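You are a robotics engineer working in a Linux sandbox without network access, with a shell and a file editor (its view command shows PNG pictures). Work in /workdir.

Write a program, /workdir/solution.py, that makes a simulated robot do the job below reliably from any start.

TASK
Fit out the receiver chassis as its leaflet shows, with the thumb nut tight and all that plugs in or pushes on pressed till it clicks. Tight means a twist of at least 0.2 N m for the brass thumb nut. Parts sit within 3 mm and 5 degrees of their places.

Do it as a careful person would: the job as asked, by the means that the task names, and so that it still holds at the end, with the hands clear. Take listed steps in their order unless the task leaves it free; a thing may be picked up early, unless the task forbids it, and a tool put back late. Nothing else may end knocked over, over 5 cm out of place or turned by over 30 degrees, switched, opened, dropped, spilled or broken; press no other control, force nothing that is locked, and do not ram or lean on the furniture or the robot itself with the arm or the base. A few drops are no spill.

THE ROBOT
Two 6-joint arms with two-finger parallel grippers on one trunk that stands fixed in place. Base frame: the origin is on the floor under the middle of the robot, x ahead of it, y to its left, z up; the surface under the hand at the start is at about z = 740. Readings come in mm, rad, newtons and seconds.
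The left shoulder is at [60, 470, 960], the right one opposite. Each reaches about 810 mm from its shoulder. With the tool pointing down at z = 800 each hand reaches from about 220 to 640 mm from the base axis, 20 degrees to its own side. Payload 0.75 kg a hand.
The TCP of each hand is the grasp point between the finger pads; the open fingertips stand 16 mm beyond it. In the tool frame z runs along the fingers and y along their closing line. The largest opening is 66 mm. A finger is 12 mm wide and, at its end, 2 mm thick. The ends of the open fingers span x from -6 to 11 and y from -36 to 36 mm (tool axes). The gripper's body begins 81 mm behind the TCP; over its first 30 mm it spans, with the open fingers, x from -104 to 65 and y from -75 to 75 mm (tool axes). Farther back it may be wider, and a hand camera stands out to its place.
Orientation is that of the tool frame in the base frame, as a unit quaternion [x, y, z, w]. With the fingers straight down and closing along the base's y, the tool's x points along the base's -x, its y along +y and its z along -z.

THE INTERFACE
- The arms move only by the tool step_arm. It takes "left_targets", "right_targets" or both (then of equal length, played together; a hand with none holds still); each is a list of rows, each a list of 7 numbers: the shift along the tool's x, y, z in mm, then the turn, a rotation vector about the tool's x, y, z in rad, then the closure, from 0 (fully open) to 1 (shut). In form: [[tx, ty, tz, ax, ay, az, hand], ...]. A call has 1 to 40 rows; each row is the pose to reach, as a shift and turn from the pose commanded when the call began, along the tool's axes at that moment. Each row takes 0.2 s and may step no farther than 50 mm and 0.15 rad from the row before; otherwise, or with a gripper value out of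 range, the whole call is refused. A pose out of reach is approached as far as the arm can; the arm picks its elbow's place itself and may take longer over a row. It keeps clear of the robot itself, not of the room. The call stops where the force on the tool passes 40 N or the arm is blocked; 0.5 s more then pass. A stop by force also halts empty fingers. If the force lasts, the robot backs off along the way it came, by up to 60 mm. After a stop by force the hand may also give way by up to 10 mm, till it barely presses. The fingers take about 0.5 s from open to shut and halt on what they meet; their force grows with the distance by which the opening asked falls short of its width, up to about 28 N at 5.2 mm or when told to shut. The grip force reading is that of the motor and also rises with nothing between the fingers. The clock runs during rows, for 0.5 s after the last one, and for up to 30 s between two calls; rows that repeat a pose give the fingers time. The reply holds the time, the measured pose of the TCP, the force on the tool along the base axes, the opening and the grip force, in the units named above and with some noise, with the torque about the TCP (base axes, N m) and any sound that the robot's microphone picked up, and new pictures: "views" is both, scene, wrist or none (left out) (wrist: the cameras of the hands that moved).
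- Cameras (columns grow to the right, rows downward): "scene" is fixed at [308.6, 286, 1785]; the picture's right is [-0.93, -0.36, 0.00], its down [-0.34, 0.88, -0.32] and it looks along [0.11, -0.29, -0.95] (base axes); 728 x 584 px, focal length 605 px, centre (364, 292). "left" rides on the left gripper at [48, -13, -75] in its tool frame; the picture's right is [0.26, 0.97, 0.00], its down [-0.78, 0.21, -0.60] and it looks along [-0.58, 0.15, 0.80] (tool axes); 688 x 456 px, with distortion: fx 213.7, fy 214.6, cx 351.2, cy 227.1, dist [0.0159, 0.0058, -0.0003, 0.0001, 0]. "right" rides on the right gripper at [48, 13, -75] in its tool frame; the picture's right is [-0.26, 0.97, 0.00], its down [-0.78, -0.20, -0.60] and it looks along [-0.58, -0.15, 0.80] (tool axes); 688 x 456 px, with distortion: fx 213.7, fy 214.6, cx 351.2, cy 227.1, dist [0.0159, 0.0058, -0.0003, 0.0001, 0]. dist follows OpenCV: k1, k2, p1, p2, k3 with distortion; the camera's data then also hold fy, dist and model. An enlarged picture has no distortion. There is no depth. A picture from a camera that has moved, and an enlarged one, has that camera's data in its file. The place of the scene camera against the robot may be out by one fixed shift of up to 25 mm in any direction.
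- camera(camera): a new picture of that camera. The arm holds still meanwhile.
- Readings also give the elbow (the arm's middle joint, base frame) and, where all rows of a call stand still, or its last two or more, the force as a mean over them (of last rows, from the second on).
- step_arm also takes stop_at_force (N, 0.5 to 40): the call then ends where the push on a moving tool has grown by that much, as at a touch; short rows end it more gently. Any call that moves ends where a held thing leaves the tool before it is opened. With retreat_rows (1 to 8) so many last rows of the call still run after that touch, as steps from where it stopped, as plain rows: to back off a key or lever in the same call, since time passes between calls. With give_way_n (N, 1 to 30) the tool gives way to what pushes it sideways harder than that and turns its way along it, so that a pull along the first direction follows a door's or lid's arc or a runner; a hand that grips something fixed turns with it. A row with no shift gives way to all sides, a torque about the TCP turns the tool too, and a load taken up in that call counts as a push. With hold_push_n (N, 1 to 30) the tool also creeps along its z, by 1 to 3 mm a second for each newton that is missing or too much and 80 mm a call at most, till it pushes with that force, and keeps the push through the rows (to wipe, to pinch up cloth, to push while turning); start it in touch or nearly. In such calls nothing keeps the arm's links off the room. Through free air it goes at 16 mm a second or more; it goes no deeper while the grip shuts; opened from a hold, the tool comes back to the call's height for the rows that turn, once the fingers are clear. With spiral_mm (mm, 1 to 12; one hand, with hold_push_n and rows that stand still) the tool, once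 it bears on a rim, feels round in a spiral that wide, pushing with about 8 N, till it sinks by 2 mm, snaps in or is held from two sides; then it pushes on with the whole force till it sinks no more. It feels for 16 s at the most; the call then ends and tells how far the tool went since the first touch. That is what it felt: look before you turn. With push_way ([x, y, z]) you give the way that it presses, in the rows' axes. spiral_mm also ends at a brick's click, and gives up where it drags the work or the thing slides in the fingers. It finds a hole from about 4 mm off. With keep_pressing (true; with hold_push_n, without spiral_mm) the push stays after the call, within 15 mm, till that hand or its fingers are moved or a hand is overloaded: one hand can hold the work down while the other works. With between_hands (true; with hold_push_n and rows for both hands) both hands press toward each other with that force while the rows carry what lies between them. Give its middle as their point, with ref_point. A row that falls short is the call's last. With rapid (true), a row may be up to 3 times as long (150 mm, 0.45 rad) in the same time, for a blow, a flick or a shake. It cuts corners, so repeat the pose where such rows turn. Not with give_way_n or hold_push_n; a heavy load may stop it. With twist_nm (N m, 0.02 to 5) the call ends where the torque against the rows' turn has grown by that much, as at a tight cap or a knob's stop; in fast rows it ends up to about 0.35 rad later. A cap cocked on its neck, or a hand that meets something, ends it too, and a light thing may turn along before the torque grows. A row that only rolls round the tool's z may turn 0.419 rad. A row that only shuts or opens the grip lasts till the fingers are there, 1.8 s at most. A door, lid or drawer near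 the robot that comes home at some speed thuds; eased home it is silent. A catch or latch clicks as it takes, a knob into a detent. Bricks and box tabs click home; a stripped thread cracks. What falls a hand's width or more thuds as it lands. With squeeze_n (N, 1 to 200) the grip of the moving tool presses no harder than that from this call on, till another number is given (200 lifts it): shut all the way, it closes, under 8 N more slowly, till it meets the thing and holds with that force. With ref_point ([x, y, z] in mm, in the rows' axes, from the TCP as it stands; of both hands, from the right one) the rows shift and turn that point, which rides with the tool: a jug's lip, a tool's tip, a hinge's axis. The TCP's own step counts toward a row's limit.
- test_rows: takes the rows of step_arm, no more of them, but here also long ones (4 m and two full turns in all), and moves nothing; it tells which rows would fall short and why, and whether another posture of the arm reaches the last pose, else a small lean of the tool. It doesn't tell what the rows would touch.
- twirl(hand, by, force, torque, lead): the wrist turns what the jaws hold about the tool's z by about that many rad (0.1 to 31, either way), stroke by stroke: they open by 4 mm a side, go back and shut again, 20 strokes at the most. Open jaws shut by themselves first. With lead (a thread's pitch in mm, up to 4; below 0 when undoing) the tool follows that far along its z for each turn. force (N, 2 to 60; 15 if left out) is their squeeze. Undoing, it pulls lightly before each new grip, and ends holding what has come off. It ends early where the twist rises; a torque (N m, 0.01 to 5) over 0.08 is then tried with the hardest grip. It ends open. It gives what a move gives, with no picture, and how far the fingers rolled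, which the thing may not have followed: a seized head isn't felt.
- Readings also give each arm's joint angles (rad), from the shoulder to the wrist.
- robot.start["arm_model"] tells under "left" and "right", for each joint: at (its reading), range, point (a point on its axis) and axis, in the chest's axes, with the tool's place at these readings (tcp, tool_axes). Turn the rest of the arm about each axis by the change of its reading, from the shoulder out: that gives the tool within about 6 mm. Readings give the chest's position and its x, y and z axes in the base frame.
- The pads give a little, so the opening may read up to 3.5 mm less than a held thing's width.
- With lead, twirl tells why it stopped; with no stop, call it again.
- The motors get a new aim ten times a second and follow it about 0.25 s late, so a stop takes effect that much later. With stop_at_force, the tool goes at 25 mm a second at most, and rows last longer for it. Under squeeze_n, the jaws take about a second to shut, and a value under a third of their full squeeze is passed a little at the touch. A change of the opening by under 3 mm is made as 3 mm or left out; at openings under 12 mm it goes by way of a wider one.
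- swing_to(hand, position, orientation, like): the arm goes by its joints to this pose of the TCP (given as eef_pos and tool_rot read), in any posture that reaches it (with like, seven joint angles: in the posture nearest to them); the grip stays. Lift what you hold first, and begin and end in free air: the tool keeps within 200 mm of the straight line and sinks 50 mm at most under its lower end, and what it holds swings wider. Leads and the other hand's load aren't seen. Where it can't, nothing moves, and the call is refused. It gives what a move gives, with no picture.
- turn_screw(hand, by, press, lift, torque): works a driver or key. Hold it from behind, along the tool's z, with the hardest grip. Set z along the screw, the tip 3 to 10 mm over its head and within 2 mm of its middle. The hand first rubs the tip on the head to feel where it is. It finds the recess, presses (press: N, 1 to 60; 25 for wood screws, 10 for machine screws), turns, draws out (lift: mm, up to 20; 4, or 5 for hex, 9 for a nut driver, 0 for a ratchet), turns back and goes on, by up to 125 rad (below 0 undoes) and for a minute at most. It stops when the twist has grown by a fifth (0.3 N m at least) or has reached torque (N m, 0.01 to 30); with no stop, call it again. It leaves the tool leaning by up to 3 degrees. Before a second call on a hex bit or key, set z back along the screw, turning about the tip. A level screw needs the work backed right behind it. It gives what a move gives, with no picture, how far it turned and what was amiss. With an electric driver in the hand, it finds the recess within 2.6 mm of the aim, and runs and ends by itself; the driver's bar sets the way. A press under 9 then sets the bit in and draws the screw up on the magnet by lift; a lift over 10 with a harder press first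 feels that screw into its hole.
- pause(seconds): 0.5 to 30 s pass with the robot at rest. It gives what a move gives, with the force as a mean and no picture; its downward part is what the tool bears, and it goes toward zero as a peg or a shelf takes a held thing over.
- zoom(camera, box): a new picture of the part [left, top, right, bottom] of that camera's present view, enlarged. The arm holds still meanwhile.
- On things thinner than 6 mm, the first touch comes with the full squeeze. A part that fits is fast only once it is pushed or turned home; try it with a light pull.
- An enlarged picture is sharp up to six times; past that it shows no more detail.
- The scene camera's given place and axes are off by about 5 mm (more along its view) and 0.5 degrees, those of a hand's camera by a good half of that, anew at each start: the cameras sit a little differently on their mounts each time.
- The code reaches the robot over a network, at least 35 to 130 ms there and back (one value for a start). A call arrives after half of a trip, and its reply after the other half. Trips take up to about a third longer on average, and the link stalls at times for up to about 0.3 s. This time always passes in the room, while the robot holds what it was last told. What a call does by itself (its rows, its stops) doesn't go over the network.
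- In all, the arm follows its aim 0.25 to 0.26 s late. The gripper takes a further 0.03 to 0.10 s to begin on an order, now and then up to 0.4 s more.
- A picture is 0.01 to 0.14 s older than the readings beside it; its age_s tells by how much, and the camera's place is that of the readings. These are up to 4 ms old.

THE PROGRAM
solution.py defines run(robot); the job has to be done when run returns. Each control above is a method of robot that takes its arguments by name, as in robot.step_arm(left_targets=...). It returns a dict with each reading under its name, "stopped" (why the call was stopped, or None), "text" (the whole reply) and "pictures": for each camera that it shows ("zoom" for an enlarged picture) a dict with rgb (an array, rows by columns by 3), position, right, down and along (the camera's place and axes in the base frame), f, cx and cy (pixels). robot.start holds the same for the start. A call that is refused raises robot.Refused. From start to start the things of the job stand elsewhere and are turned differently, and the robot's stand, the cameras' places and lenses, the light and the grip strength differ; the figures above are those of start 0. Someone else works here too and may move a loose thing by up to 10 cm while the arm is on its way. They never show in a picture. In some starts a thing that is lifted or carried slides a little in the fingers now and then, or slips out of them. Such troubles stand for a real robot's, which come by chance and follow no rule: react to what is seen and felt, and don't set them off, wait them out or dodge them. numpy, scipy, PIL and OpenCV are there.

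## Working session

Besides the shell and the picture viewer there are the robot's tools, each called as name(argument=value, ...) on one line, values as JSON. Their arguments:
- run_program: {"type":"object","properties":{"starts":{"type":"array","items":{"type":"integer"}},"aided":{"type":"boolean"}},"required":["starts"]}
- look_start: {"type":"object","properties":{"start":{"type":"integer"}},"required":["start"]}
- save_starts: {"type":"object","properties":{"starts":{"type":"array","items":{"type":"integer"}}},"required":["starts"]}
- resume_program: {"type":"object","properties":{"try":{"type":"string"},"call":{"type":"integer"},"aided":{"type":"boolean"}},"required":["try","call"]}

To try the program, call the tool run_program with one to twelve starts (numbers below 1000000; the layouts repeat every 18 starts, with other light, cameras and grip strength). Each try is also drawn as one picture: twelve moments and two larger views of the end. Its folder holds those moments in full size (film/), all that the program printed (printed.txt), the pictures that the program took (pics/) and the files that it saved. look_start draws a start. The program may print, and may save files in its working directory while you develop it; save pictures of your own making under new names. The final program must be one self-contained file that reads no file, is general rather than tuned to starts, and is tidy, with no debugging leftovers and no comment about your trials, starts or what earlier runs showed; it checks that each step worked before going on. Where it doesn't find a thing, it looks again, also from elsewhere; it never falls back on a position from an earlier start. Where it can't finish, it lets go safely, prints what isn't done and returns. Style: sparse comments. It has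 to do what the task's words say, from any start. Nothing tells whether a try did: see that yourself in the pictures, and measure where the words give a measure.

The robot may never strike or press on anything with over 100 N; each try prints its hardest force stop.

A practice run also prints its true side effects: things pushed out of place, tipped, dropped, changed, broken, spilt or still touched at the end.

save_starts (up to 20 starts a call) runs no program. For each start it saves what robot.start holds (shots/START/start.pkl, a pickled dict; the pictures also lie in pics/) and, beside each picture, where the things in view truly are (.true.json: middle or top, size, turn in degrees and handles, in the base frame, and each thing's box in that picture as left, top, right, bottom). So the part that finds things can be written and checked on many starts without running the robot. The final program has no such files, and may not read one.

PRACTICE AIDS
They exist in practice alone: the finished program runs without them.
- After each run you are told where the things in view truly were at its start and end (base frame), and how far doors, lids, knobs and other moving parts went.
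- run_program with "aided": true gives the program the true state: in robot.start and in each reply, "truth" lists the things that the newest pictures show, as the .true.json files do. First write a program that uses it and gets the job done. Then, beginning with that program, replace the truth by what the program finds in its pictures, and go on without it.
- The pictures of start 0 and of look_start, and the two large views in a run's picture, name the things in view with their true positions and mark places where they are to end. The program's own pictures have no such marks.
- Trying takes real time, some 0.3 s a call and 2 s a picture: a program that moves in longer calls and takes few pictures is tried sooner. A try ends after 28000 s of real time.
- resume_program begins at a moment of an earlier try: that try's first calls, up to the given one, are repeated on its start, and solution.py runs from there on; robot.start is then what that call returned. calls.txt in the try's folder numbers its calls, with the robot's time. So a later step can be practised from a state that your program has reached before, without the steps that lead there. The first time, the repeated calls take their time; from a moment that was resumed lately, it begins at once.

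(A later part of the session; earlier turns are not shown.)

```bash
cd /workdir; cat src/f_chain.py src/g_hand.py src/h_arm.py
```

```text
# ---------------------------------------------------------------- arm geometry

JOINTS = [0, 1, 3, 4, 5, 6]


class Chain:
    """Waist, shoulder, elbow and a three-joint wrist, measured from the robot's own description."""

    def __init__(self, start, side):
        model = start["arm_model"][side]
        at, points = np.array(model["at"])[JOINTS], np.array(model["point"])[JOINTS]
        self.range, self.sense = np.array(model["range"])[JOINTS], np.sign(model["axis"][0][2])
        self.shoulder = points[1] + start["chest position"]
        upper = (points[2] - points[1]) @ about_z(self.sense * at[0]) @ about_y(at[1])
        self.upper, self.bend = norm(upper), np.arctan2(upper[0], upper[2])
        self.fore, self.hand = norm(points[4] - points[2]), norm(model["tcp"] - points[4])

    def links(self, q):
        """Tool pose, and the point and the axis of each joint."""
        waist = about_z(self.sense * q[0])
        forearm = waist @ about_y(q[1] + q[2])
        rolled = forearm @ about_z(self.sense * q[3])
        hand = rolled @ about_y(q[4]) @ about_z(self.sense * q[5])
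        elbow = self.shoulder + self.upper * (waist @ about_y(q[1] + self.bend))[:, 2]
        wrist = elbow + self.fore * forearm[:, 2]
        axes = [self.sense * UP, waist[:, 1], waist[:, 1], self.sense * forearm[:, 2], rolled[:, 1], self.sense * hand[:, 2]]
        return pose(wrist + self.hand * hand[:, 2], hand), np.array([self.shoulder] * 2 + [elbow] + [wrist] * 3), np.array(axes)

    def forward(self, q):
        return self.links(q)[0]

    def jacobian(self, q, point=(0, 0, 0)):
        T, points, axes = self.links(q)
        return np.vstack([np.cross(axes, apply(T, point) - points).T, axes.T])

    def weight(self, q):
        """The torque of the arm's own weight about each joint, N m."""
        T, points, axes = self.links(q)
        shoulder, elbow, wrist = points[1:4]
        centres = [0.4 * shoulder + 0.6 * elbow, 0.6 * elbow + 0.4 * wrist, 0.2 * elbow + 0.8 * wrist,
                   wrist + 52 * T[:3, 2], apply(T, (-12, 0, -100))]
        masses = np.array([0.8, 0.4, 0.4, 0.12, 0.75])
        levers = np.cross(np.array(centres)[None] - points[:, None], -9.81e-3 * UP)
        return (np.einsum("jc,jmc->jm", axes, levers) * np.triu(np.ones((6, 5)), -1)) @ masses

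    def solve(self, target, near=None):
        """Joint angles for the target, or None. The wrist bends down, unless near has it the other way."""
        way = target[:3, 3] - self.hand * target[:3, 2] - self.shoulder
        cosine = (way @ way - self.upper ** 2 - self.fore ** 2) / (2 * self.upper * self.fore)
        if abs(cosine) > 1:
            return None
        waist, fold = np.arctan2(way[1], way[0]), np.arccos(cosine)
        upper = np.arctan2(norm(way[:2]), way[2]) - np.arctan2(self.fore * np.sin(fold), self.upper + self.fore * cosine)
        W = (about_z(waist) @ about_y(upper + fold)).T @ target[:3, :3]
        ways = [np.array([self.sense * waist, upper - self.bend, fold + self.bend, self.sense * np.arctan2(s * W[1, 2], s * W[0, 2]),
                          s * np.arccos(min(W[2, 2], 1)), self.sense * np.arctan2(s * W[2, 1], -s * W[2, 0])]) for s in (1, -1)]
        return ways[0] if near is None else min(ways, key=lambda q: norm(q - near))


# ---------------------------------------------------------------- the hand

# One finger in tool axes; y counts from its inner face at the tip.
FINGER_RIMS = np.array([[(-2.1, 0, 16), (-22.05, 5.45, -40)], [(7.65, 0, 16), (-2.1, 0, 16)], [(7.65, 2.5, 16), (14.1, 15.3, -15)]])
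FINGER_PARTS = [
    box((-2.2, 7.8), (0, 2.5), (16,)) + box((-19.5, 18), (4.7, 23), (-32,)),
    box((-19.5, 19), (4.7, 23), (-32,)) + box((-23, 25), (5.5, 26), (-39,)) + box((-25, 27), (6.5, 26), (-48,)) + box((-19, 19), (6.5, 26), (-56, -73)),
]


def both_fingers(points, opening):
    one = np.asarray(points, float) + [0, opening / 2, 0]
    return np.stack([one, one * [1, -1, 1]])


def hide_fingers(view, mount, opening):
    for part in FINGER_PARTS:
        for finger in both_fingers(part, opening):
            points = apply(inverse(mount), finger)
            points[:, 2] = np.maximum(points[:, 2], 3)
            cv2.fillConvexPoly(view.hidden, cv2.convexHull(view.pixels(points).round().astype(np.int32)), 1)
    view.hidden = cv2.dilate(view.hidden, np.ones((7, 7), np.uint8))


def find_mount(view, opening, mount):
    """Where the camera sits in the tool frame, from the fingers' outline."""
    shares = np.linspace(0.04, 0.96, 14)[:, None]
    points = both_fingers(FINGER_RIMS[:, :1] + shares * (FINGER_RIMS[:, 1:] - FINGER_RIMS[:, :1]), opening)
    pixels = view.pixels(apply(inverse(mount), points))
    inside = view.pixels(apply(inverse(mount), both_fingers([(2, 4, -5)], opening)))[:, None]
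    normals = unit(np.gradient(pixels, axis=2))[..., ::-1] * [1, -1]
    normals *= np.sign(((pixels - inside) * normals).sum(-1, keepdims=True))
    points, normals = points.reshape(-1, 3), normals.reshape(-1, 2)
    shifts = np.stack(np.meshgrid(*[np.arange(-9, 9.1, 1.0)] * 3), -1).reshape(-1, 3)
    pixels = view.pixels(apply(inverse(mount), points[None, ::2] - shifts[:, None]))
    inner, outer = (np.log(view.sample(pixels + k * normals[::2]).mean(-1) + 15) for k in (-2.5, 2.5))
    state = np.r_[shifts[np.clip(outer - inner, -0.3, 0.6).mean(1).argmax()], 0, 0, 0]
    prior = np.linalg.inv(spreads(5, 0.005))
    for reach in (6, 4, 2.5, 2.5):
        camera, offsets = nudged(mount, state), np.arange(-reach, reach + 0.1, 0.25)
        local = apply(inverse(camera), points)
        line = view.pixels(local)[:, None] + offsets[:, None] * normals[:, None]
        rise = (view.sample(line + normals[:, None]) - view.sample(line - normals[:, None])).mean(-1)
        pull = np.einsum("ni,nij->nj", normals, view.slopes(local)) @ camera[:3, :3].T
        J, miss = -np.c_[pull, np.cross(points - camera[:3, 3], pull)], offsets[rise.argmax(1)]
        step = np.zeros(6)
        for _ in range(6):
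            weight = np.clip(rise.max(1) / 20, 0, 1) / (1 + ((miss - J @ step) / (reach / 3)) ** 2) ** 2 / 4
            step = np.linalg.solve(J.T @ (J * weight[:, None]) + prior, J.T @ (weight * miss) - prior @ state)
        state += step
    return nudged(mount, state)


def rough_camera(view, camera, spread, bodies):
    """The camera pose, within its spread, at which the bodies' colours fall best on the picture."""
    pixels = np.stack(np.meshgrid(*[np.arange(4, n - 4, 5.0) for n in view.size]), -1)
    rays, eye = view.rays(pixels.reshape(-1, 2)) @ camera[:3, :3].T, camera[:3, 3]
    depth, colour, owner = cast(eye, rays, bodies)
    depth = np.where(owner >= 0, depth, (TABLE - eye[2]) / np.minimum(rays[:, 2], -1e-3))
    points = eye + rays * depth[:, None]
    usable = view.shows(apply(inverse(camera), points)) & (depth < 420)
    marked = np.array([isinstance(b.shape, Round) for b in bodies] + [False])[owner]
    around = cv2.dilate(marked.reshape(pixels.shape[:2]).astype(np.uint8), np.ones((7, 7))).ravel() > 0
    on, off = np.flatnonzero(usable & marked), np.flatnonzero(usable & around & ~marked)
    if min(len(on), len(off)) < 20:
        return camera
    plain = np.percentile(view.sample(pixels.reshape(1, -1, 2)[:, off])[0] / colour[off], 60, axis=0)
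    dice = np.random.default_rng(0)
    odds = np.sqrt(1 / np.bincount(owner[on])[owner[on]])
    picks = np.r_[dice.choice(on, 240, p=odds / odds.sum()), dice.choice(off, 120)]
    wanted, local = tints(colour[picks]), (points[picks] - eye).astype(np.float32)
    mean, cover = np.zeros(6), spread
    for blur in (5, 4, 3, 2.5, 2, 1.5):
        picture = tints(cv2.GaussianBlur(view.rgb, (0, 0), blur) / plain)
        picture[view.hidden > 0] = 0
        twists = dice.multivariate_normal(mean, cover, 1500 if blur == 5 else 400)
        moved = ((local - twists[:, None, :3]) @ (turn(twists[:, 3:]) @ camera[:3, :3])).astype(np.float32)
        seen = cv2.remap(picture, view.pixels(moved).astype(np.float32), None, cv2.INTER_NEAREST)
        score = np.where(seen[..., 0] == 0, 0.35, alike(seen, wanted)).mean(1)
        score -= 0.002 * np.einsum("ni,ij,nj->n", twists, np.linalg.inv(spread), twists)
        best = twists[np.argsort(-score)[:25]]
        mean, cover = best.mean(0), 1.3 * np.cov(best.T) + 0.002 * spread
    return nudged(camera, mean)


# ---------------------------------------------------------------- moving an arm

SAG = np.array([0, -2.5, -2.8, -8, -6, 0]) * 1e-3       # rad of extra aim per N m of the arm's weight
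GIVE = np.array([13.3, 4, 4, 19, 11, 40]) * 1e-3        # rad by which a joint yields per N m of load
STICTION = np.array([5.5, 13, 8.5, 2, 2, 3]) * 1e-3       # rad by which a moving joint trails its aim
WIDEST = 66.0
PIVOT = pose((550, 0, 780))
WANDER = spreads(0.8, 0.004)


class Trouble(Exception):
    pass


def lever(arm):
    """Carries a twist over to a point that lies by arm beyond its own."""
    A = np.eye(6)
    A[:3, 3:] = np.cross(arm, np.eye(3))
    return A


def tool_axes(azimuth, tilt):
    """Fingers leaning outward along the azimuth, with a level closing line."""
    return about_z(azimuth) @ about_y(np.pi - tilt)


def between(A, B, pitch, angle=0.1):
    twist = gap(B, A)
    n = int(max(1, np.ceil(norm(twist[:3]) / pitch), np.ceil(norm(twist[3:]) / angle)))
    return [nudged(A, twist * k / n) for k in range(1, n + 1)]


class Arm:
    """One arm. Poses are true ones; a Kalman filter tracks how the readings differ from them.

    The errors are six joint offsets and three twists: of the base, of the tool, and a local one that fades with travel.
    """

    def __init__(self, robot, side):
        self.robot, self.side, self.sign = robot, side, 1 if side == "left" else -1
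        self.chain = Chain(robot.start, side)
        self.errors, self.clicked = np.zeros(24), False
        self.doubt = block_diag(np.diag(np.array([15, 10, 15, 50, 25, 50]) ** 2 * 1e-6),
                                spreads((15, 15, 8), 0.007), spreads(1.5, 0.004), WANDER)
        self.take(robot.start)
        self.seen_from = self.read
        self.mount = inverse(self.read) @ View(robot.start["pictures"][side]).given
        self.reckon(False)
        self.closure = 0.0
        self.held = self.first_grasp = self.grasp = self.hold = None

    def take(self, reply):
        self.reply = reply
        self.read = pose(reply[self.side + "_eef_pos"], Rotation.from_quat(reply[self.side + "_tool_rot"]).as_matrix())
        q = np.array(reply[self.side + "_joint angles"])[JOINTS]
        self.q = q + np.linalg.pinv(self.chain.jacobian(q)[:3]) @ gap(self.read, self.chain.forward(q))[:3]
        self.opening = reply[self.side + "_opening"]
        self.force = np.array(reply[self.side + "_ft_force"], float)
        self.moment = np.array(reply[self.side + "_moment"], float)
        self.clicked |= bool(re.search("heard:.*(snap|click)", reply.get("text") or ""))

    def frames(self):
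        return nudged(PIVOT, self.errors[6:12]) @ inverse(PIVOT), nudged(np.eye(4), self.errors[12:18])

    def tool_at(self, q):
        base, tool = self.frames()
        return nudged(base @ self.chain.forward(q + self.errors[:6]) @ tool, self.errors[18:])

    @property
    def tool(self):
        return self.tool_at(self.q)

    @property
    def azimuth(self):
        side = self.tool[:3, 1]
        return np.arctan2(-side[0], side[1])

    def joints_for(self, target, near=None):
        base, tool = self.frames()
        q = self.chain.solve(inverse(base) @ nudged(target, -self.errors[18:]) @ inverse(tool), near)
        return None if q is None else q - self.errors[:6]

    def bearing(self, point):
        way = point - self.chain.shoulder
        return np.arctan2(way[1], way[0])

    def expect_camera(self):
        """The camera's pose, its spread, and how it depends on the errors."""
        moved = gap(self.read, self.seen_from)
        self.seen_from = self.read
        keep = np.r_[np.ones(18), np.full(6, np.exp(-(norm(moved[:3]) + 150 * norm(moved[3:]) + 4) / 80))]
        self.errors *= keep
        self.doubt *= np.outer(keep, keep)
        self.doubt[18:, 18:] += (1 - keep[-1] ** 2) * WANDER
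        T = self.tool
        camera, axes = T @ self.mount, T[:3, :3]
        H = np.hstack([self.chain.jacobian(self.q + self.errors[:6]), lever(T[:3, 3] - PIVOT[:3, 3]), block_diag(axes, axes), np.eye(6)])
        H = lever(camera[:3, 3] - T[:3, 3]) @ H
        return camera, H @ self.doubt @ H.T, H

    def learn(self, expected, fit):
        camera, spread, H = expected
        gain = self.doubt @ H.T @ np.linalg.inv(spread)
        self.errors += gain @ gap(fit.camera, camera)
        self.doubt -= gain @ (spread - fit.spread) @ gain.T

    def resting(self, q, lead):
        """The command that leaves the joints at q, with their aims ahead of them by lead."""
        return self.chain.forward(q + SAG * self.chain.weight(q) + lead)

    def reckon(self, known=True):
        """Rows count from the command, which can't be read: it is taken to lie within the joints' stiction."""
        aims = self.chain.solve(self.command, self.q) if known else None
        self.lead = np.zeros(6) if aims is None else np.clip(aims - self.q - SAG * self.chain.weight(self.q), -STICTION, STICTION)
        self.command = self.resting(self.q, self.lead)

    def send(self, commands, loaded=False, **options):
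        rows = [row for a, b in zip([self.command] + commands, commands) for row in between(a, b, 48, 0.145)]
        for first in range(0, len(rows), 40):
            part = rows[first:first + 40]
            steps = [[*map(float, gap(inverse(self.command) @ row, np.eye(4))), float(self.closure)] for row in part]
            extra = {k: v for k, v in options.items() if k != "views" or first + 40 >= len(rows)}
            self.take(self.robot.step_arm(**{self.side + "_targets": steps}, **extra))
            self.command = part[-1]
            if re.search("out of reach|leant on", self.reply["text"]) and not loaded:
                self.reckon(False)
                raise Trouble("the arm can't get there")
            if self.reply["stopped"]:
                self.reckon(False)
                self.command = self.read
                if loaded or "twist_nm" in options:
                    return False
                raise Trouble(f"the arm was {self.reply['stopped']}")
        if not loaded:
            self.reckon()
        return True

    def drive(self, path, wait=1, push=0.0, **options):
        """Follows a path of joint angles, allowing for sag and stiction, and for a downward push."""
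        anchor, lead, commands = self.q, self.lead, []
        for q in path:
            share = np.clip(np.abs(q - anchor) / 0.002 - 0.25, 0, 1)
            lead = lead + share * (np.sign(q - anchor) * STICTION - lead)
            anchor = np.where(share > 0.99, q, anchor)
            commands.append(self.resting(q, lead - push / 1000 * GIVE * self.chain.jacobian(q)[2]))
        return self.send(commands + commands[-1:] * wait, loaded=push > 0, **options)

    def follow(self, poses, **options):
        path = [self.q]
        for T in poses:
            path.append(self.joints_for(T, path[-1]))
            if path[-1] is None:
                raise Trouble("a pose is out of reach")
        return self.drive(path[1:], **options)

    def go(self, target, pitch=12.0, **options):
        return self.follow(between(self.tool, target, pitch), **options)

    def circle(self, hold, foot, first, last, pitch=0.07, **options):
        """Turns the hand from one azimuth to another about the upright through foot."""
        azimuths = np.linspace(first, last, int(abs(last - first) / pitch) + 2)
        poses = [tool_for(hold, foot, azimuth) for azimuth in azimuths]
        return self.follow(between(self.tool, poses[0], 5, 0.07)[:-1] + poses[1:], **options)

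    def nudge(self, target, point, upright):
        """A small move of a point of the tool. The big joints stick and jump, so it spares them where it can."""
        scale = 1 / np.array([0.4, 0.4, upright, 0.022, 0.022, 0.1])
        miss = scale * gap(target @ pose(point), self.tool @ pose(point))
        J = scale[:, None] * self.chain.jacobian(self.q + self.errors[:6], point)
        choices = []
        for used in product((0, 1), repeat=3):
            free = J * [*used, 1, 1, 1]
            step = np.linalg.solve(free.T @ free + np.eye(6) / 0.1 ** 2, free.T @ miss)
            scatter = np.where(step * self.lead > 0.7 * np.abs(step) * STICTION, 1, 2.5)[:3] * used * [0.001, 0.001, 0.002]
            choices.append((norm(miss - J @ step) ** 2 + norm(J[:, :3] * scatter) ** 2, step))
        step = min(choices, key=lambda choice: choice[0])[1]
        rows = 1 + int(norm((miss / scale)[:3]) / 3)
        self.drive([self.q + step * (k + 1) / rows for k in range(rows)])

    def settle(self, target, point, level, upright, tries=7):
        """Nudges till the point lies within so many mm, level and upright, of where it should."""
        for _ in range(tries):
            miss = gap(target @ pose(point), self.tool @ pose(point))
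            if norm(miss[:2]) < level and abs(miss[2]) < upright and norm(miss[3:5]) < 0.04:
                return
            self.nudge(target, point, 0.6 * upright)

    def lower(self, target, point, end, step):
        """Lowers the point till it is at end above its place or is held up; tells how high it stands then."""
        stalls, miss = 0, apply(self.tool, point) - apply(target, point)
        while miss[2] > end + 0.5 and stalls < 3 and not self.clicked:
            goal = max(miss[2] - step, end - 1) - stalls
            if norm(miss[:2]) < 0.6 and self.lead[1] > 0.7 * STICTION[1] and not stalls:
                self.send([raised(self.command, goal - miss[2])] * 2)
            else:
                self.nudge(raised(target, goal), point, 1.0)
            before, miss = miss, apply(self.tool, point) - apply(target, point)
            stalls = stalls + 1 if miss[2] > before[2] - 0.5 else 0
        return miss[2]

    def bear(self, q, point, force):
        """Aims the joints so that the point, if something holds it at q, bears straight down with that force."""
        torque = self.chain.jacobian(q + self.errors[:6], point)[2] * -force / 1000
        end = self.resting(q, GIVE * torque + STICTION * np.tanh(3 * GIVE * torque / STICTION))
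        ramp = [nudged(self.command, gap(end, self.command) * k / 3) for k in (1, 2)]
        return self.send(ramp + [end] * 3, loaded=force > 0)

    def press(self, point, lowest, most):
        """Bears down harder and harder till it clicks, or the point slips below lowest or aside."""
        q, start = self.q, apply(self.tool, point)
        for force in np.arange(4, most + 1, 3):
            now = apply(self.tool, point)
            if self.clicked or now[2] < lowest or norm((now - start)[:2]) > 5 or not self.bear(q, point, force):
                break
        self.bear(self.q, point, 0)

    def twist(self, hold, foot, first, last):
        """A short turn about the upright through foot; tells the torque at its end."""
        self.circle(hold, foot, first, last)
        return self.moment[2] + np.cross(self.tool[:3, 3] - foot, self.force)[2] / 1000

    def hold_on(self, part):
        self.held, self.clicked = part, False
        self.first_grasp = self.grasp = self.hold = pinched(inverse(self.tool) @ part.place)
        part.pivot = apply(inverse(self.hold), PAD)[2]

    def aim_jaws(self, opening):
        self.closure = float(np.clip(1 - opening / WIDEST, 0, 1))

    def jaws(self, opening, **options):
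        self.aim_jaws(opening)
        return self.send([self.command] * 2, **options)

    def view(self):
        picture = self.reply["pictures"].pop(self.side, None) or self.robot.camera(camera=self.side)["pictures"][self.side]
        view = View(picture)
        hide_fingers(view, self.mount, self.opening)
        return view
```

```bash
cd /workdir; cat src/i_world.py src/j_plan.py
```

```text
# ---------------------------------------------------------------- what is where

FIRM_HOLD = np.array([0.8, 0.6, 0.6, 0.015, 0.03])
LOOSE_HOLD = np.array([1, 0.6, 4, 0.015, 0.1])
REACHES = (10, 6, 4, 2.5)


def scene_view(robot, scale=3):
    """The scene camera's whole view, pieced together from enlarged pictures."""
    whole = robot.camera(camera="scene")["pictures"]["scene"]
    height, width = whole["rgb"].shape[:2]
    size = (scale * width, scale * height)
    big = dict(whole, rgb=cv2.resize(whole["rgb"], size), fy=None, dist=None, **{k: scale * whole[k] for k in ("f", "cx", "cy")})
    for left, top, _ in grid((0, scale - 1), (0, scale - 1), 1):
        frame = np.array([left * width, top * height, (left + 1) * width, (top + 1) * height]) / scale
        tile = robot.zoom(camera="scene", box=frame.tolist())["pictures"]["zoom"]
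        a = big["f"] / tile["f"]
        warp = np.array([[a, 0, big["cx"] - a * (tile["cx"] - 0.5) - 0.5], [0, a, big["cy"] - a * (tile["cy"] - 0.5) - 0.5]])
        cv2.warpAffine(tile["rgb"], warp, size, dst=big["rgb"], flags=cv2.INTER_NEAREST, borderMode=cv2.BORDER_TRANSPARENT)
    return View(big)


class World:
    def __init__(self, robot):
        self.robot, self.scene_camera, self.upset = robot, None, False
        self.chassis = pose((550, 0, TABLE + DECK))
        self.fixed, self.parts, self.ruled_out, self.around = chassis_bodies(self.chassis), [], [], []

    @property
    def aboard(self):
        return self.fixed + [part for part in self.parts if part.seat]

    @property
    def loose(self):
        return [part for part in self.parts if not part.seat]

    @property
    def missing(self):
        kinds = [kind for step in STEPS for kind, _ in step]
        for part in self.parts:
            kinds.remove(part.kind)
        return kinds

    def others(self, part):
        return self.fixed + [body for body in self.parts if body is not part]

    def obstacles(self, part):
        return self.others(part) + self.around

    def table_places(self, pitch):
        """Where a loose part may stand."""
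        places = apply(self.chassis, grid((-290, 290), (-420, 460), pitch, -DECK))
        for body in self.fixed[:1] + self.around:
            places = places[body.shape.distance(apply(inverse(body.place), places + 8 * UP)) > 7]
        return places

    def place_of(self, kind, seat):
        return apply(self.chassis, (*SEATS[seat], levels(kind)[2]))

    def move_chassis(self, place):
        for body in self.aboard:
            body.place = place @ inverse(self.chassis) @ body.place
        self.chassis = place

    def lose(self, part):
        self.parts.remove(part)
        self.ruled_out.append(part)

    def survey(self):
        """Finds the chassis and the loose parts with the scene camera."""
        view, before = scene_view(self.robot), self.loose
        camera = view.given if self.scene_camera is None else self.scene_camera
        search = Search(view, camera)
        self.move_chassis(search.chassis(self.chassis, self.aboard))
        if self.scene_camera is None:
            self.scene_camera = Fit(view, camera, spreads(25, 0.009), self.fixed, self.fixed, (10, 5, 2.5)).camera
            self.around = surroundings(self.chassis)
        else:
            self.move_chassis(self.chassis_in(view, camera, FIXED, rough=False)[0])
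        search.camera = self.scene_camera
        self.parts = [part for part in self.parts if part.seat or part.hidden]
        self.parts += find_parts(search, self.table_places(3), self.missing, self.others(None), before, self.ruled_out, self.upset)

    def chassis_in(self, view, camera, spread, rough=True):
        """Where the view shows the chassis, should it have slid on the table, and how well it fits there."""
        G = lever(camera[:3, 3] - self.chassis[:3, 3])
        slide = spreads((5, 5, 0), (0, 0, 0.02))
        spread = spread + G @ slide @ G.T
        start = rough_camera(view, camera, spread, self.aboard) if rough else None
        fit = Fit(view, camera, spread, self.others(None), self.aboard, REACHES, start)
        return nudged(self.chassis, -slide @ G.T @ np.linalg.solve(spread, gap(fit.camera, camera))), fit.support(self.aboard)

    def look(self, arm, watch=None, doubt=None):
        """Takes a picture with the arm's camera and corrects the arm, what it holds, the chassis and the watched part."""
        view = arm.view()
        expected = camera, spread, _ = arm.expect_camera()
        doubts = {watch: doubt} if watch else {}
        if arm.held:
            arm.held.place, doubts[arm.held] = arm.tool @ arm.grasp, FIRM_HOLD
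        bodies = self.others(None)
        wide = np.sqrt(np.trace(spread[3:, 3:])) > 0.02
        start = rough_camera(view, camera, spread, bodies) if wide else None
        fit = Fit(view, camera, spread, bodies, bodies, REACHES, start, doubts, arm.held)
        if not wide and fit.count(self.aboard) > 150 and fit.support(self.aboard) < 0.58:
            place, support = self.chassis_in(view, camera, spread)
            if support > max(fit.support(self.aboard) + 0.08, 0.45):
                self.move_chassis(place)
                fit = Fit(view, camera, spread, bodies, bodies, REACHES, None, doubts, arm.held)
        fit.good = fit.support(self.others(arm.held)) > 0.38
        if fit.good:
            arm.learn(expected, fit)
            if watch:
                watch.place = fit.places[watch]
        if arm.held:
            self.check_hold(arm, fit)
        return fit

    def check_hold(self, arm, fit):
        """Takes the hold from the picture, and searches more widely in case the part has slid or swung in the fingers."""
        part, to_tool, pivot = arm.held, arm.mount @ inverse(fit.camera), pose((0, 0, arm.held.pivot))

        def rated(trial):
            hold = to_tool @ trial.places[part]
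            slide = gap(hold @ pivot, arm.first_grasp @ pivot)
            seen = trial.support([part]) * min(1, 1.5 * trial.count([part]) / max(fit.count([part]), 1))
            return seen - 0.004 * norm(slide[:3]) - 0.35 * norm(slide[3:]), hold

        def sought(hold):
            part.place = inverse(to_tool) @ hold
            return rated(Fit(fit.view, fit.camera, FIXED, self.others(None), [part], REACHES, None, {part: LOOSE_HOLD}))

        worth, arm.hold = rated(fit)
        if worth < 0.72 or norm(gap(arm.hold @ pivot, arm.grasp @ pivot)[:3]) > 1.2:
            slides = [pose((0, 0, -drop), about_y(lean)) for drop, lean in product((-3, 1, 5, 9, 13), (-0.15, 0, 0.15))]
            starts = [arm.hold] + [arm.first_grasp @ pivot @ slide @ inverse(pivot) for slide in slides]
            best, hold = max(map(sought, starts), key=lambda found: found[0])
            if best > max(worth + 0.06, 0.42):
                arm.grasp = arm.hold = sought(hold)[1]
        part.place = arm.tool @ arm.hold


# ---------------------------------------------------------------- planning

PAD = np.array([2.0, 0, 6])      # the point between the pads that a part's axis goes through
NIB = np.array([2.0, 0, 12.5])   # the same for a shallow grip
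TIP = np.array([7.8, 0, 16])     # the lowest corner of fingers that lean the usual way
TIPS = np.array([TIP, (-2.2, 0, 16)])
SPARE = 13.0                     # how much wider than a part the fingers open


# Spots round the chassis over which the hand cameras search.
HUNT = np.array([(x, y, -DECK) for x, y in ((-190, 80), (-180, 250), (-40, 230), (-40, 340), (90, 250), (190, 280),
                                            (-190, -90), (-180, -250), (-40, -220), (-40, -330), (90, -250), (190, -280))])


def skin(corners, pitch):
    """Points all over the surface of a convex solid."""
    corners, points = np.array(corners, float), []
    for a, b, c in corners[ConvexHull(corners).simplices]:
        n = int(np.ceil(2 * max(norm(b - a), norm(c - a), norm(c - b)) / pitch))
        i, j = np.triu_indices(n + 1)
        points.append(a + np.outer(i / n, b - a) + np.outer(1 - j / n, c - a))
    points = np.vstack(points)
    return np.vstack([corners, points[np.unique(np.round(points / pitch), axis=0, return_index=True)[1]]])


FINGER_SKIN = np.vstack([skin(part, pitch) for part, pitch in zip(FINGER_PARTS, (5, 9))])
PALM_SKIN = np.vstack([skin(corners, 12) for corners in (
    box((-19, 19), (-75, 75), (-97, -71)), box((-37, 27), (-27, 27), (-200, -97)),
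    box((-104, -57), (-25, 25), (-95,)) + box((-113, -57), (-25, 25), (-116, -136)))])
CAMERA_SKIN = skin(box((-6, 14), (-11, 11), (-14, 6)), 7)


def hand_points(arm, opening):
    return np.vstack([PALM_SKIN, arm.mount[:3, 3] + CAMERA_SKIN, *both_fingers(FINGER_SKIN, min(opening, WIDEST))])


def part_points(part, hold):
    shape, angles = part.outside, np.arange(0, 6.28, 0.35)
    rings = [np.c_[r * np.cos(angles), r * np.sin(angles), np.full(len(angles), z)] for r, z in zip(shape.r, shape.z) if r > 8]
    return apply(hold, np.vstack(rings))


def gaps(points, bodies, most=25.0):
    """How near the points come to the table and to each body."""
    found = np.full(len(bodies) + 1, most)
    found[-1] = min(most, points[:, 2].min() - TABLE)
    middles = np.array([body.middle for body in bodies])
    away = np.linalg.norm(np.clip(middles, points.min(0), points.max(0)) - middles, axis=1)
    for n, body in enumerate(bodies):
        if away[n] < body.outside.reach + most:
            found[n] = min(most, body.outside.distance((points - body.foot) @ body.axes).min())
    return found


def hold_at(tilt, height, point):
    """A part's pose in the tool frame, with the fingers at that tilt to it and their point so high on its axis."""
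    axes = tool_axes(0, tilt)
    return inverse(pose(height * UP - axes @ point, axes))


def hold_for(tilt, tip, point=PAD):
    """The hold that has the fingertips so high above the part's foot."""
    return hold_at(tilt, tip - ((TIPS - point) @ tool_axes(0, tilt)[2]).min(), point)


def pinched(hold):
    """The hold once the fingers have drawn the part into their middle plane."""
    axis = unit(hold[:3, 2] * [1, 0, 1])
    return pose(hold[:3, 3] * [1, 0, 1], np.c_[np.cross([0, 1, 0], axis), [0, 1, 0], axis])


def tool_for(hold, foot, azimuth, lie=None):
    """The tool pose that has a held part at foot, upright or with the axes lie, and the hand at an azimuth about its axis."""
    axis = hold[:3, 2]
    side = unit(np.cross(axis, UP)) if abs(axis[2]) < 0.995 else unit(np.cross(axis, np.cross([0, 1, 0], axis)))
    axes = about_z(azimuth) @ np.array([np.cross(side, axis), side, axis])
    return pose(foot, lie) @ pose(-axes @ hold[:3, 3], axes)


def strain(q):
    """What speaks against a posture: a straight elbow or wrist, or a joint near its end."""
    if q is None or q[2] < 0.5 or not 0.24 < q[4] < 2.0 or max(abs(q[3]), abs(q[5])) > 2.7:
        return np.inf
    return 12 * max(0, 0.8 - q[2]) + 14 * max(0, 0.45 - q[4])


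def stances(arm, hold, foot, rise, points, bodies, lie=None):
    """The azimuths from which the arm can come straight down on foot from rise above it, each with its cost, the best first.

    The hand points more or less outward, unless the part's axes are given as lie.
    """
    bearing, found = arm.bearing(foot), []
    azimuths = bearing + np.radians(np.arange(-70, 71, 10))
    if lie is not None:
        azimuths = [azimuth for azimuth in np.radians(np.arange(0, 360, 10)) if abs(lie[2] @ about_z(azimuth)[:, 1]) < 0.4]
    for azimuth in azimuths:
        T = tool_for(hold, foot, azimuth, lie)
        cost = strain(arm.joints_for(T)) if T[2, 2] < -0.3 else np.inf
        if cost < np.inf:
            swerve = np.arccos(np.clip(T[:3, 1] @ about_z(bearing)[:, 1], -1, 1))
            cost += 0.3 * strain(arm.joints_for(raised(T, rise))) + 1.5 * swerve + 10 * abs(T[2, 1])
            room = gaps(apply(T, points), bodies)
            if cost < np.inf and room.min() >= 3:
                found.append((cost + 0.15 * (np.maximum(13 - room, 0) ** 2).sum(), azimuth))
    return sorted(found)


def stroke_span(arm, hold, foot, points, bodies):
    """An unbroken run of azimuths through which the arm can turn a part that stands at foot."""
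    ways = stances(arm, hold, foot, 0, points, bodies)
    azimuths = sorted(azimuth for cost, azimuth in ways if cost < ways[0][0] + 4 and abs(azimuth - arm.bearing(foot)) < 0.9)
    return list(max(np.split(azimuths, np.flatnonzero(np.diff(azimuths) > 0.2) + 1), key=len))


def overlook(arm, spot):
    """A tool pose from which the hand's camera has a good view of a spot on the table, or None."""
    azimuth = arm.bearing(spot)
    for tilt in np.arange(0.1, 0.9, 0.1):
        T = pose(spot + about_z(azimuth) @ [-150 * np.tan(0.8 * tilt), 0, 180], tool_axes(azimuth, tilt))
        if strain(arm.joints_for(T)) < 2:
            return T
    return None


def climb(arm, q, height):
    """Joint angles from q up to the height: straight up as far as the arm reaches, then by the shoulder."""
    path, T = [q], arm.tool_at(q)
    rise = max(height - T[2, 3], 0)
    steps, straight = int(np.ceil(rise / 20)), True
    for k in range(1, steps + 1):
        q = arm.joints_for(raised(T, rise * k / steps), path[-1])
        straight = straight and q is not None and q[2] > 0.4 and 0.15 < abs(q[4]) < 2.05
        path.append(q if straight else path[-1] - np.eye(6)[1] * rise / steps / norm((T[:3, 3] - arm.chain.shoulder)[:2]))
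    return path


def route(arm, start, end, points, bodies, margin=14.0):
    """The lowest way up, over and down between two postures that keeps the points clear, or None."""
    def room(q):
        return gaps(apply(arm.tool_at(q), points), bodies).min()

    A, B = arm.tool_at(start), arm.tool_at(end)
    lowest, at_ends = max(A[2, 3], B[2, 3]), [min(room(q), 8) - 2 for q in (start, end)]
    steps = int(np.ceil(max(norm(gap(A, B)[:3]) / 24, np.abs(end - start).max() / 0.09))) + 1
    for height in np.arange(lowest, max(lowest + 1, 1120), 20):
        up, down = climb(arm, start, height), climb(arm, end, height)
        over = [up[-1] + (down[-1] - up[-1]) * (1 - np.cos(a)) / 2 for a in np.linspace(0, np.pi, steps + 1)]
        if all(room(q) >= margin for q in over):
            return up + over[1:] + down[::-1] if all(room(q) >= least for leg, least in zip((up, down), at_ends) for q in leg) else None
    return None


class Move:
    """How one arm takes a part and where it sets it down."""

    def __init__(self, cost, arm, part, width, hold, taking, setting, foot, lie=None):
        self.cost, self.arm, self.part, self.width, self.hold = cost, arm, part, width, hold
        self.taking, self.setting, self.foot, self.lie, self.seat = taking, setting, foot, lie, None


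def hover_rise(part, tool):
    """How far the tool has to rise for its fingertips to be clear above the part."""
    return part.top + 16 - apply(tool, TIPS)[:, 2].min()


def moves(arms, part, source, target, rise, bodies):
    """All the ways to take the part from source to target in one grip, the best first."""
    width, tips = GRIPS[part.kind]
    found = []
    for arm in arms:
        points = hand_points(arm, width + SPARE)
        for tilt, tip in product(np.radians(np.arange(10, 61, 5)), tips):
            hold = hold_for(tilt, tip)
            setting = stances(arm, hold, target, rise, points, bodies)
            taking = setting and stances(arm, hold, source, hover_rise(part, part.place @ inverse(hold)), points, bodies)
            if taking:
                cost = taking[0][0] + setting[0][0] + 4 * abs(tilt - 0.55) + tips.index(tip)
                found.append(Move(cost, arm, part, width, hold, taking[0][1], setting[0][1], target))
    return sorted(found, key=lambda move: move.cost)


def righting_holds(kind):
    """Widths and holds in which a part that lies on its side can be taken, and then stood up."""
    width, tips = GRIPS[kind]
    return [(width, hold_for(sign * tilt, tips[0], point))
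            for sign, tilt, point in product((1, -1), np.radians(np.arange(35, 61, 5)), (PAD, NIB))]


def waist_holds(kind):
    """Widths and holds in which a fallen part can be taken, and then laid on its side."""
    tilts = np.radians([35, 42, 50, 70, 90, 110, 130, 138, 145])
    return [(width, hold_at(sign * tilt, height, point))
            for (width, height), sign, tilt, point in product(WAISTS.get(kind, [COLLAR]), (1, -1), tilts, (PAD, NIB))]


def laid(kind, spots):
    """Poses of a part that lies on its side at the spots."""
    return [pose(spot, about_z(yaw)) @ rest for spot in spots for rest in fallen_rests(kind) if abs(rest[2, 2]) < 0.3
            for yaw in np.radians(np.arange(0, 360, 45))]


def turnovers(arms, part, holds, source, targets, bodies):
    """The ways to take a fallen part from the source pose to the target poses, the best one for each."""
    takings = []
    for arm, (width, hold) in product(arms, holds):
        points = hand_points(arm, width + SPARE)
        for cost, azimuth in stances(arm, hold, source[:3, 3], 35, points, bodies, source[:3, :3])[:1]:
            takings.append((cost, arm, width, hold, points, azimuth))
    for foot, lie in [(target[:3, 3], target[:3, :3]) for target in targets]:
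        found = [Move(cost + more, arm, part, width, hold, taking, setting, foot, lie) for cost, arm, width, hold, points, taking in takings
                 for more, setting in stances(arm, hold, foot, 25, points, bodies, lie)[:1]]
        if found:
            yield min(found, key=lambda move: move.cost)
```

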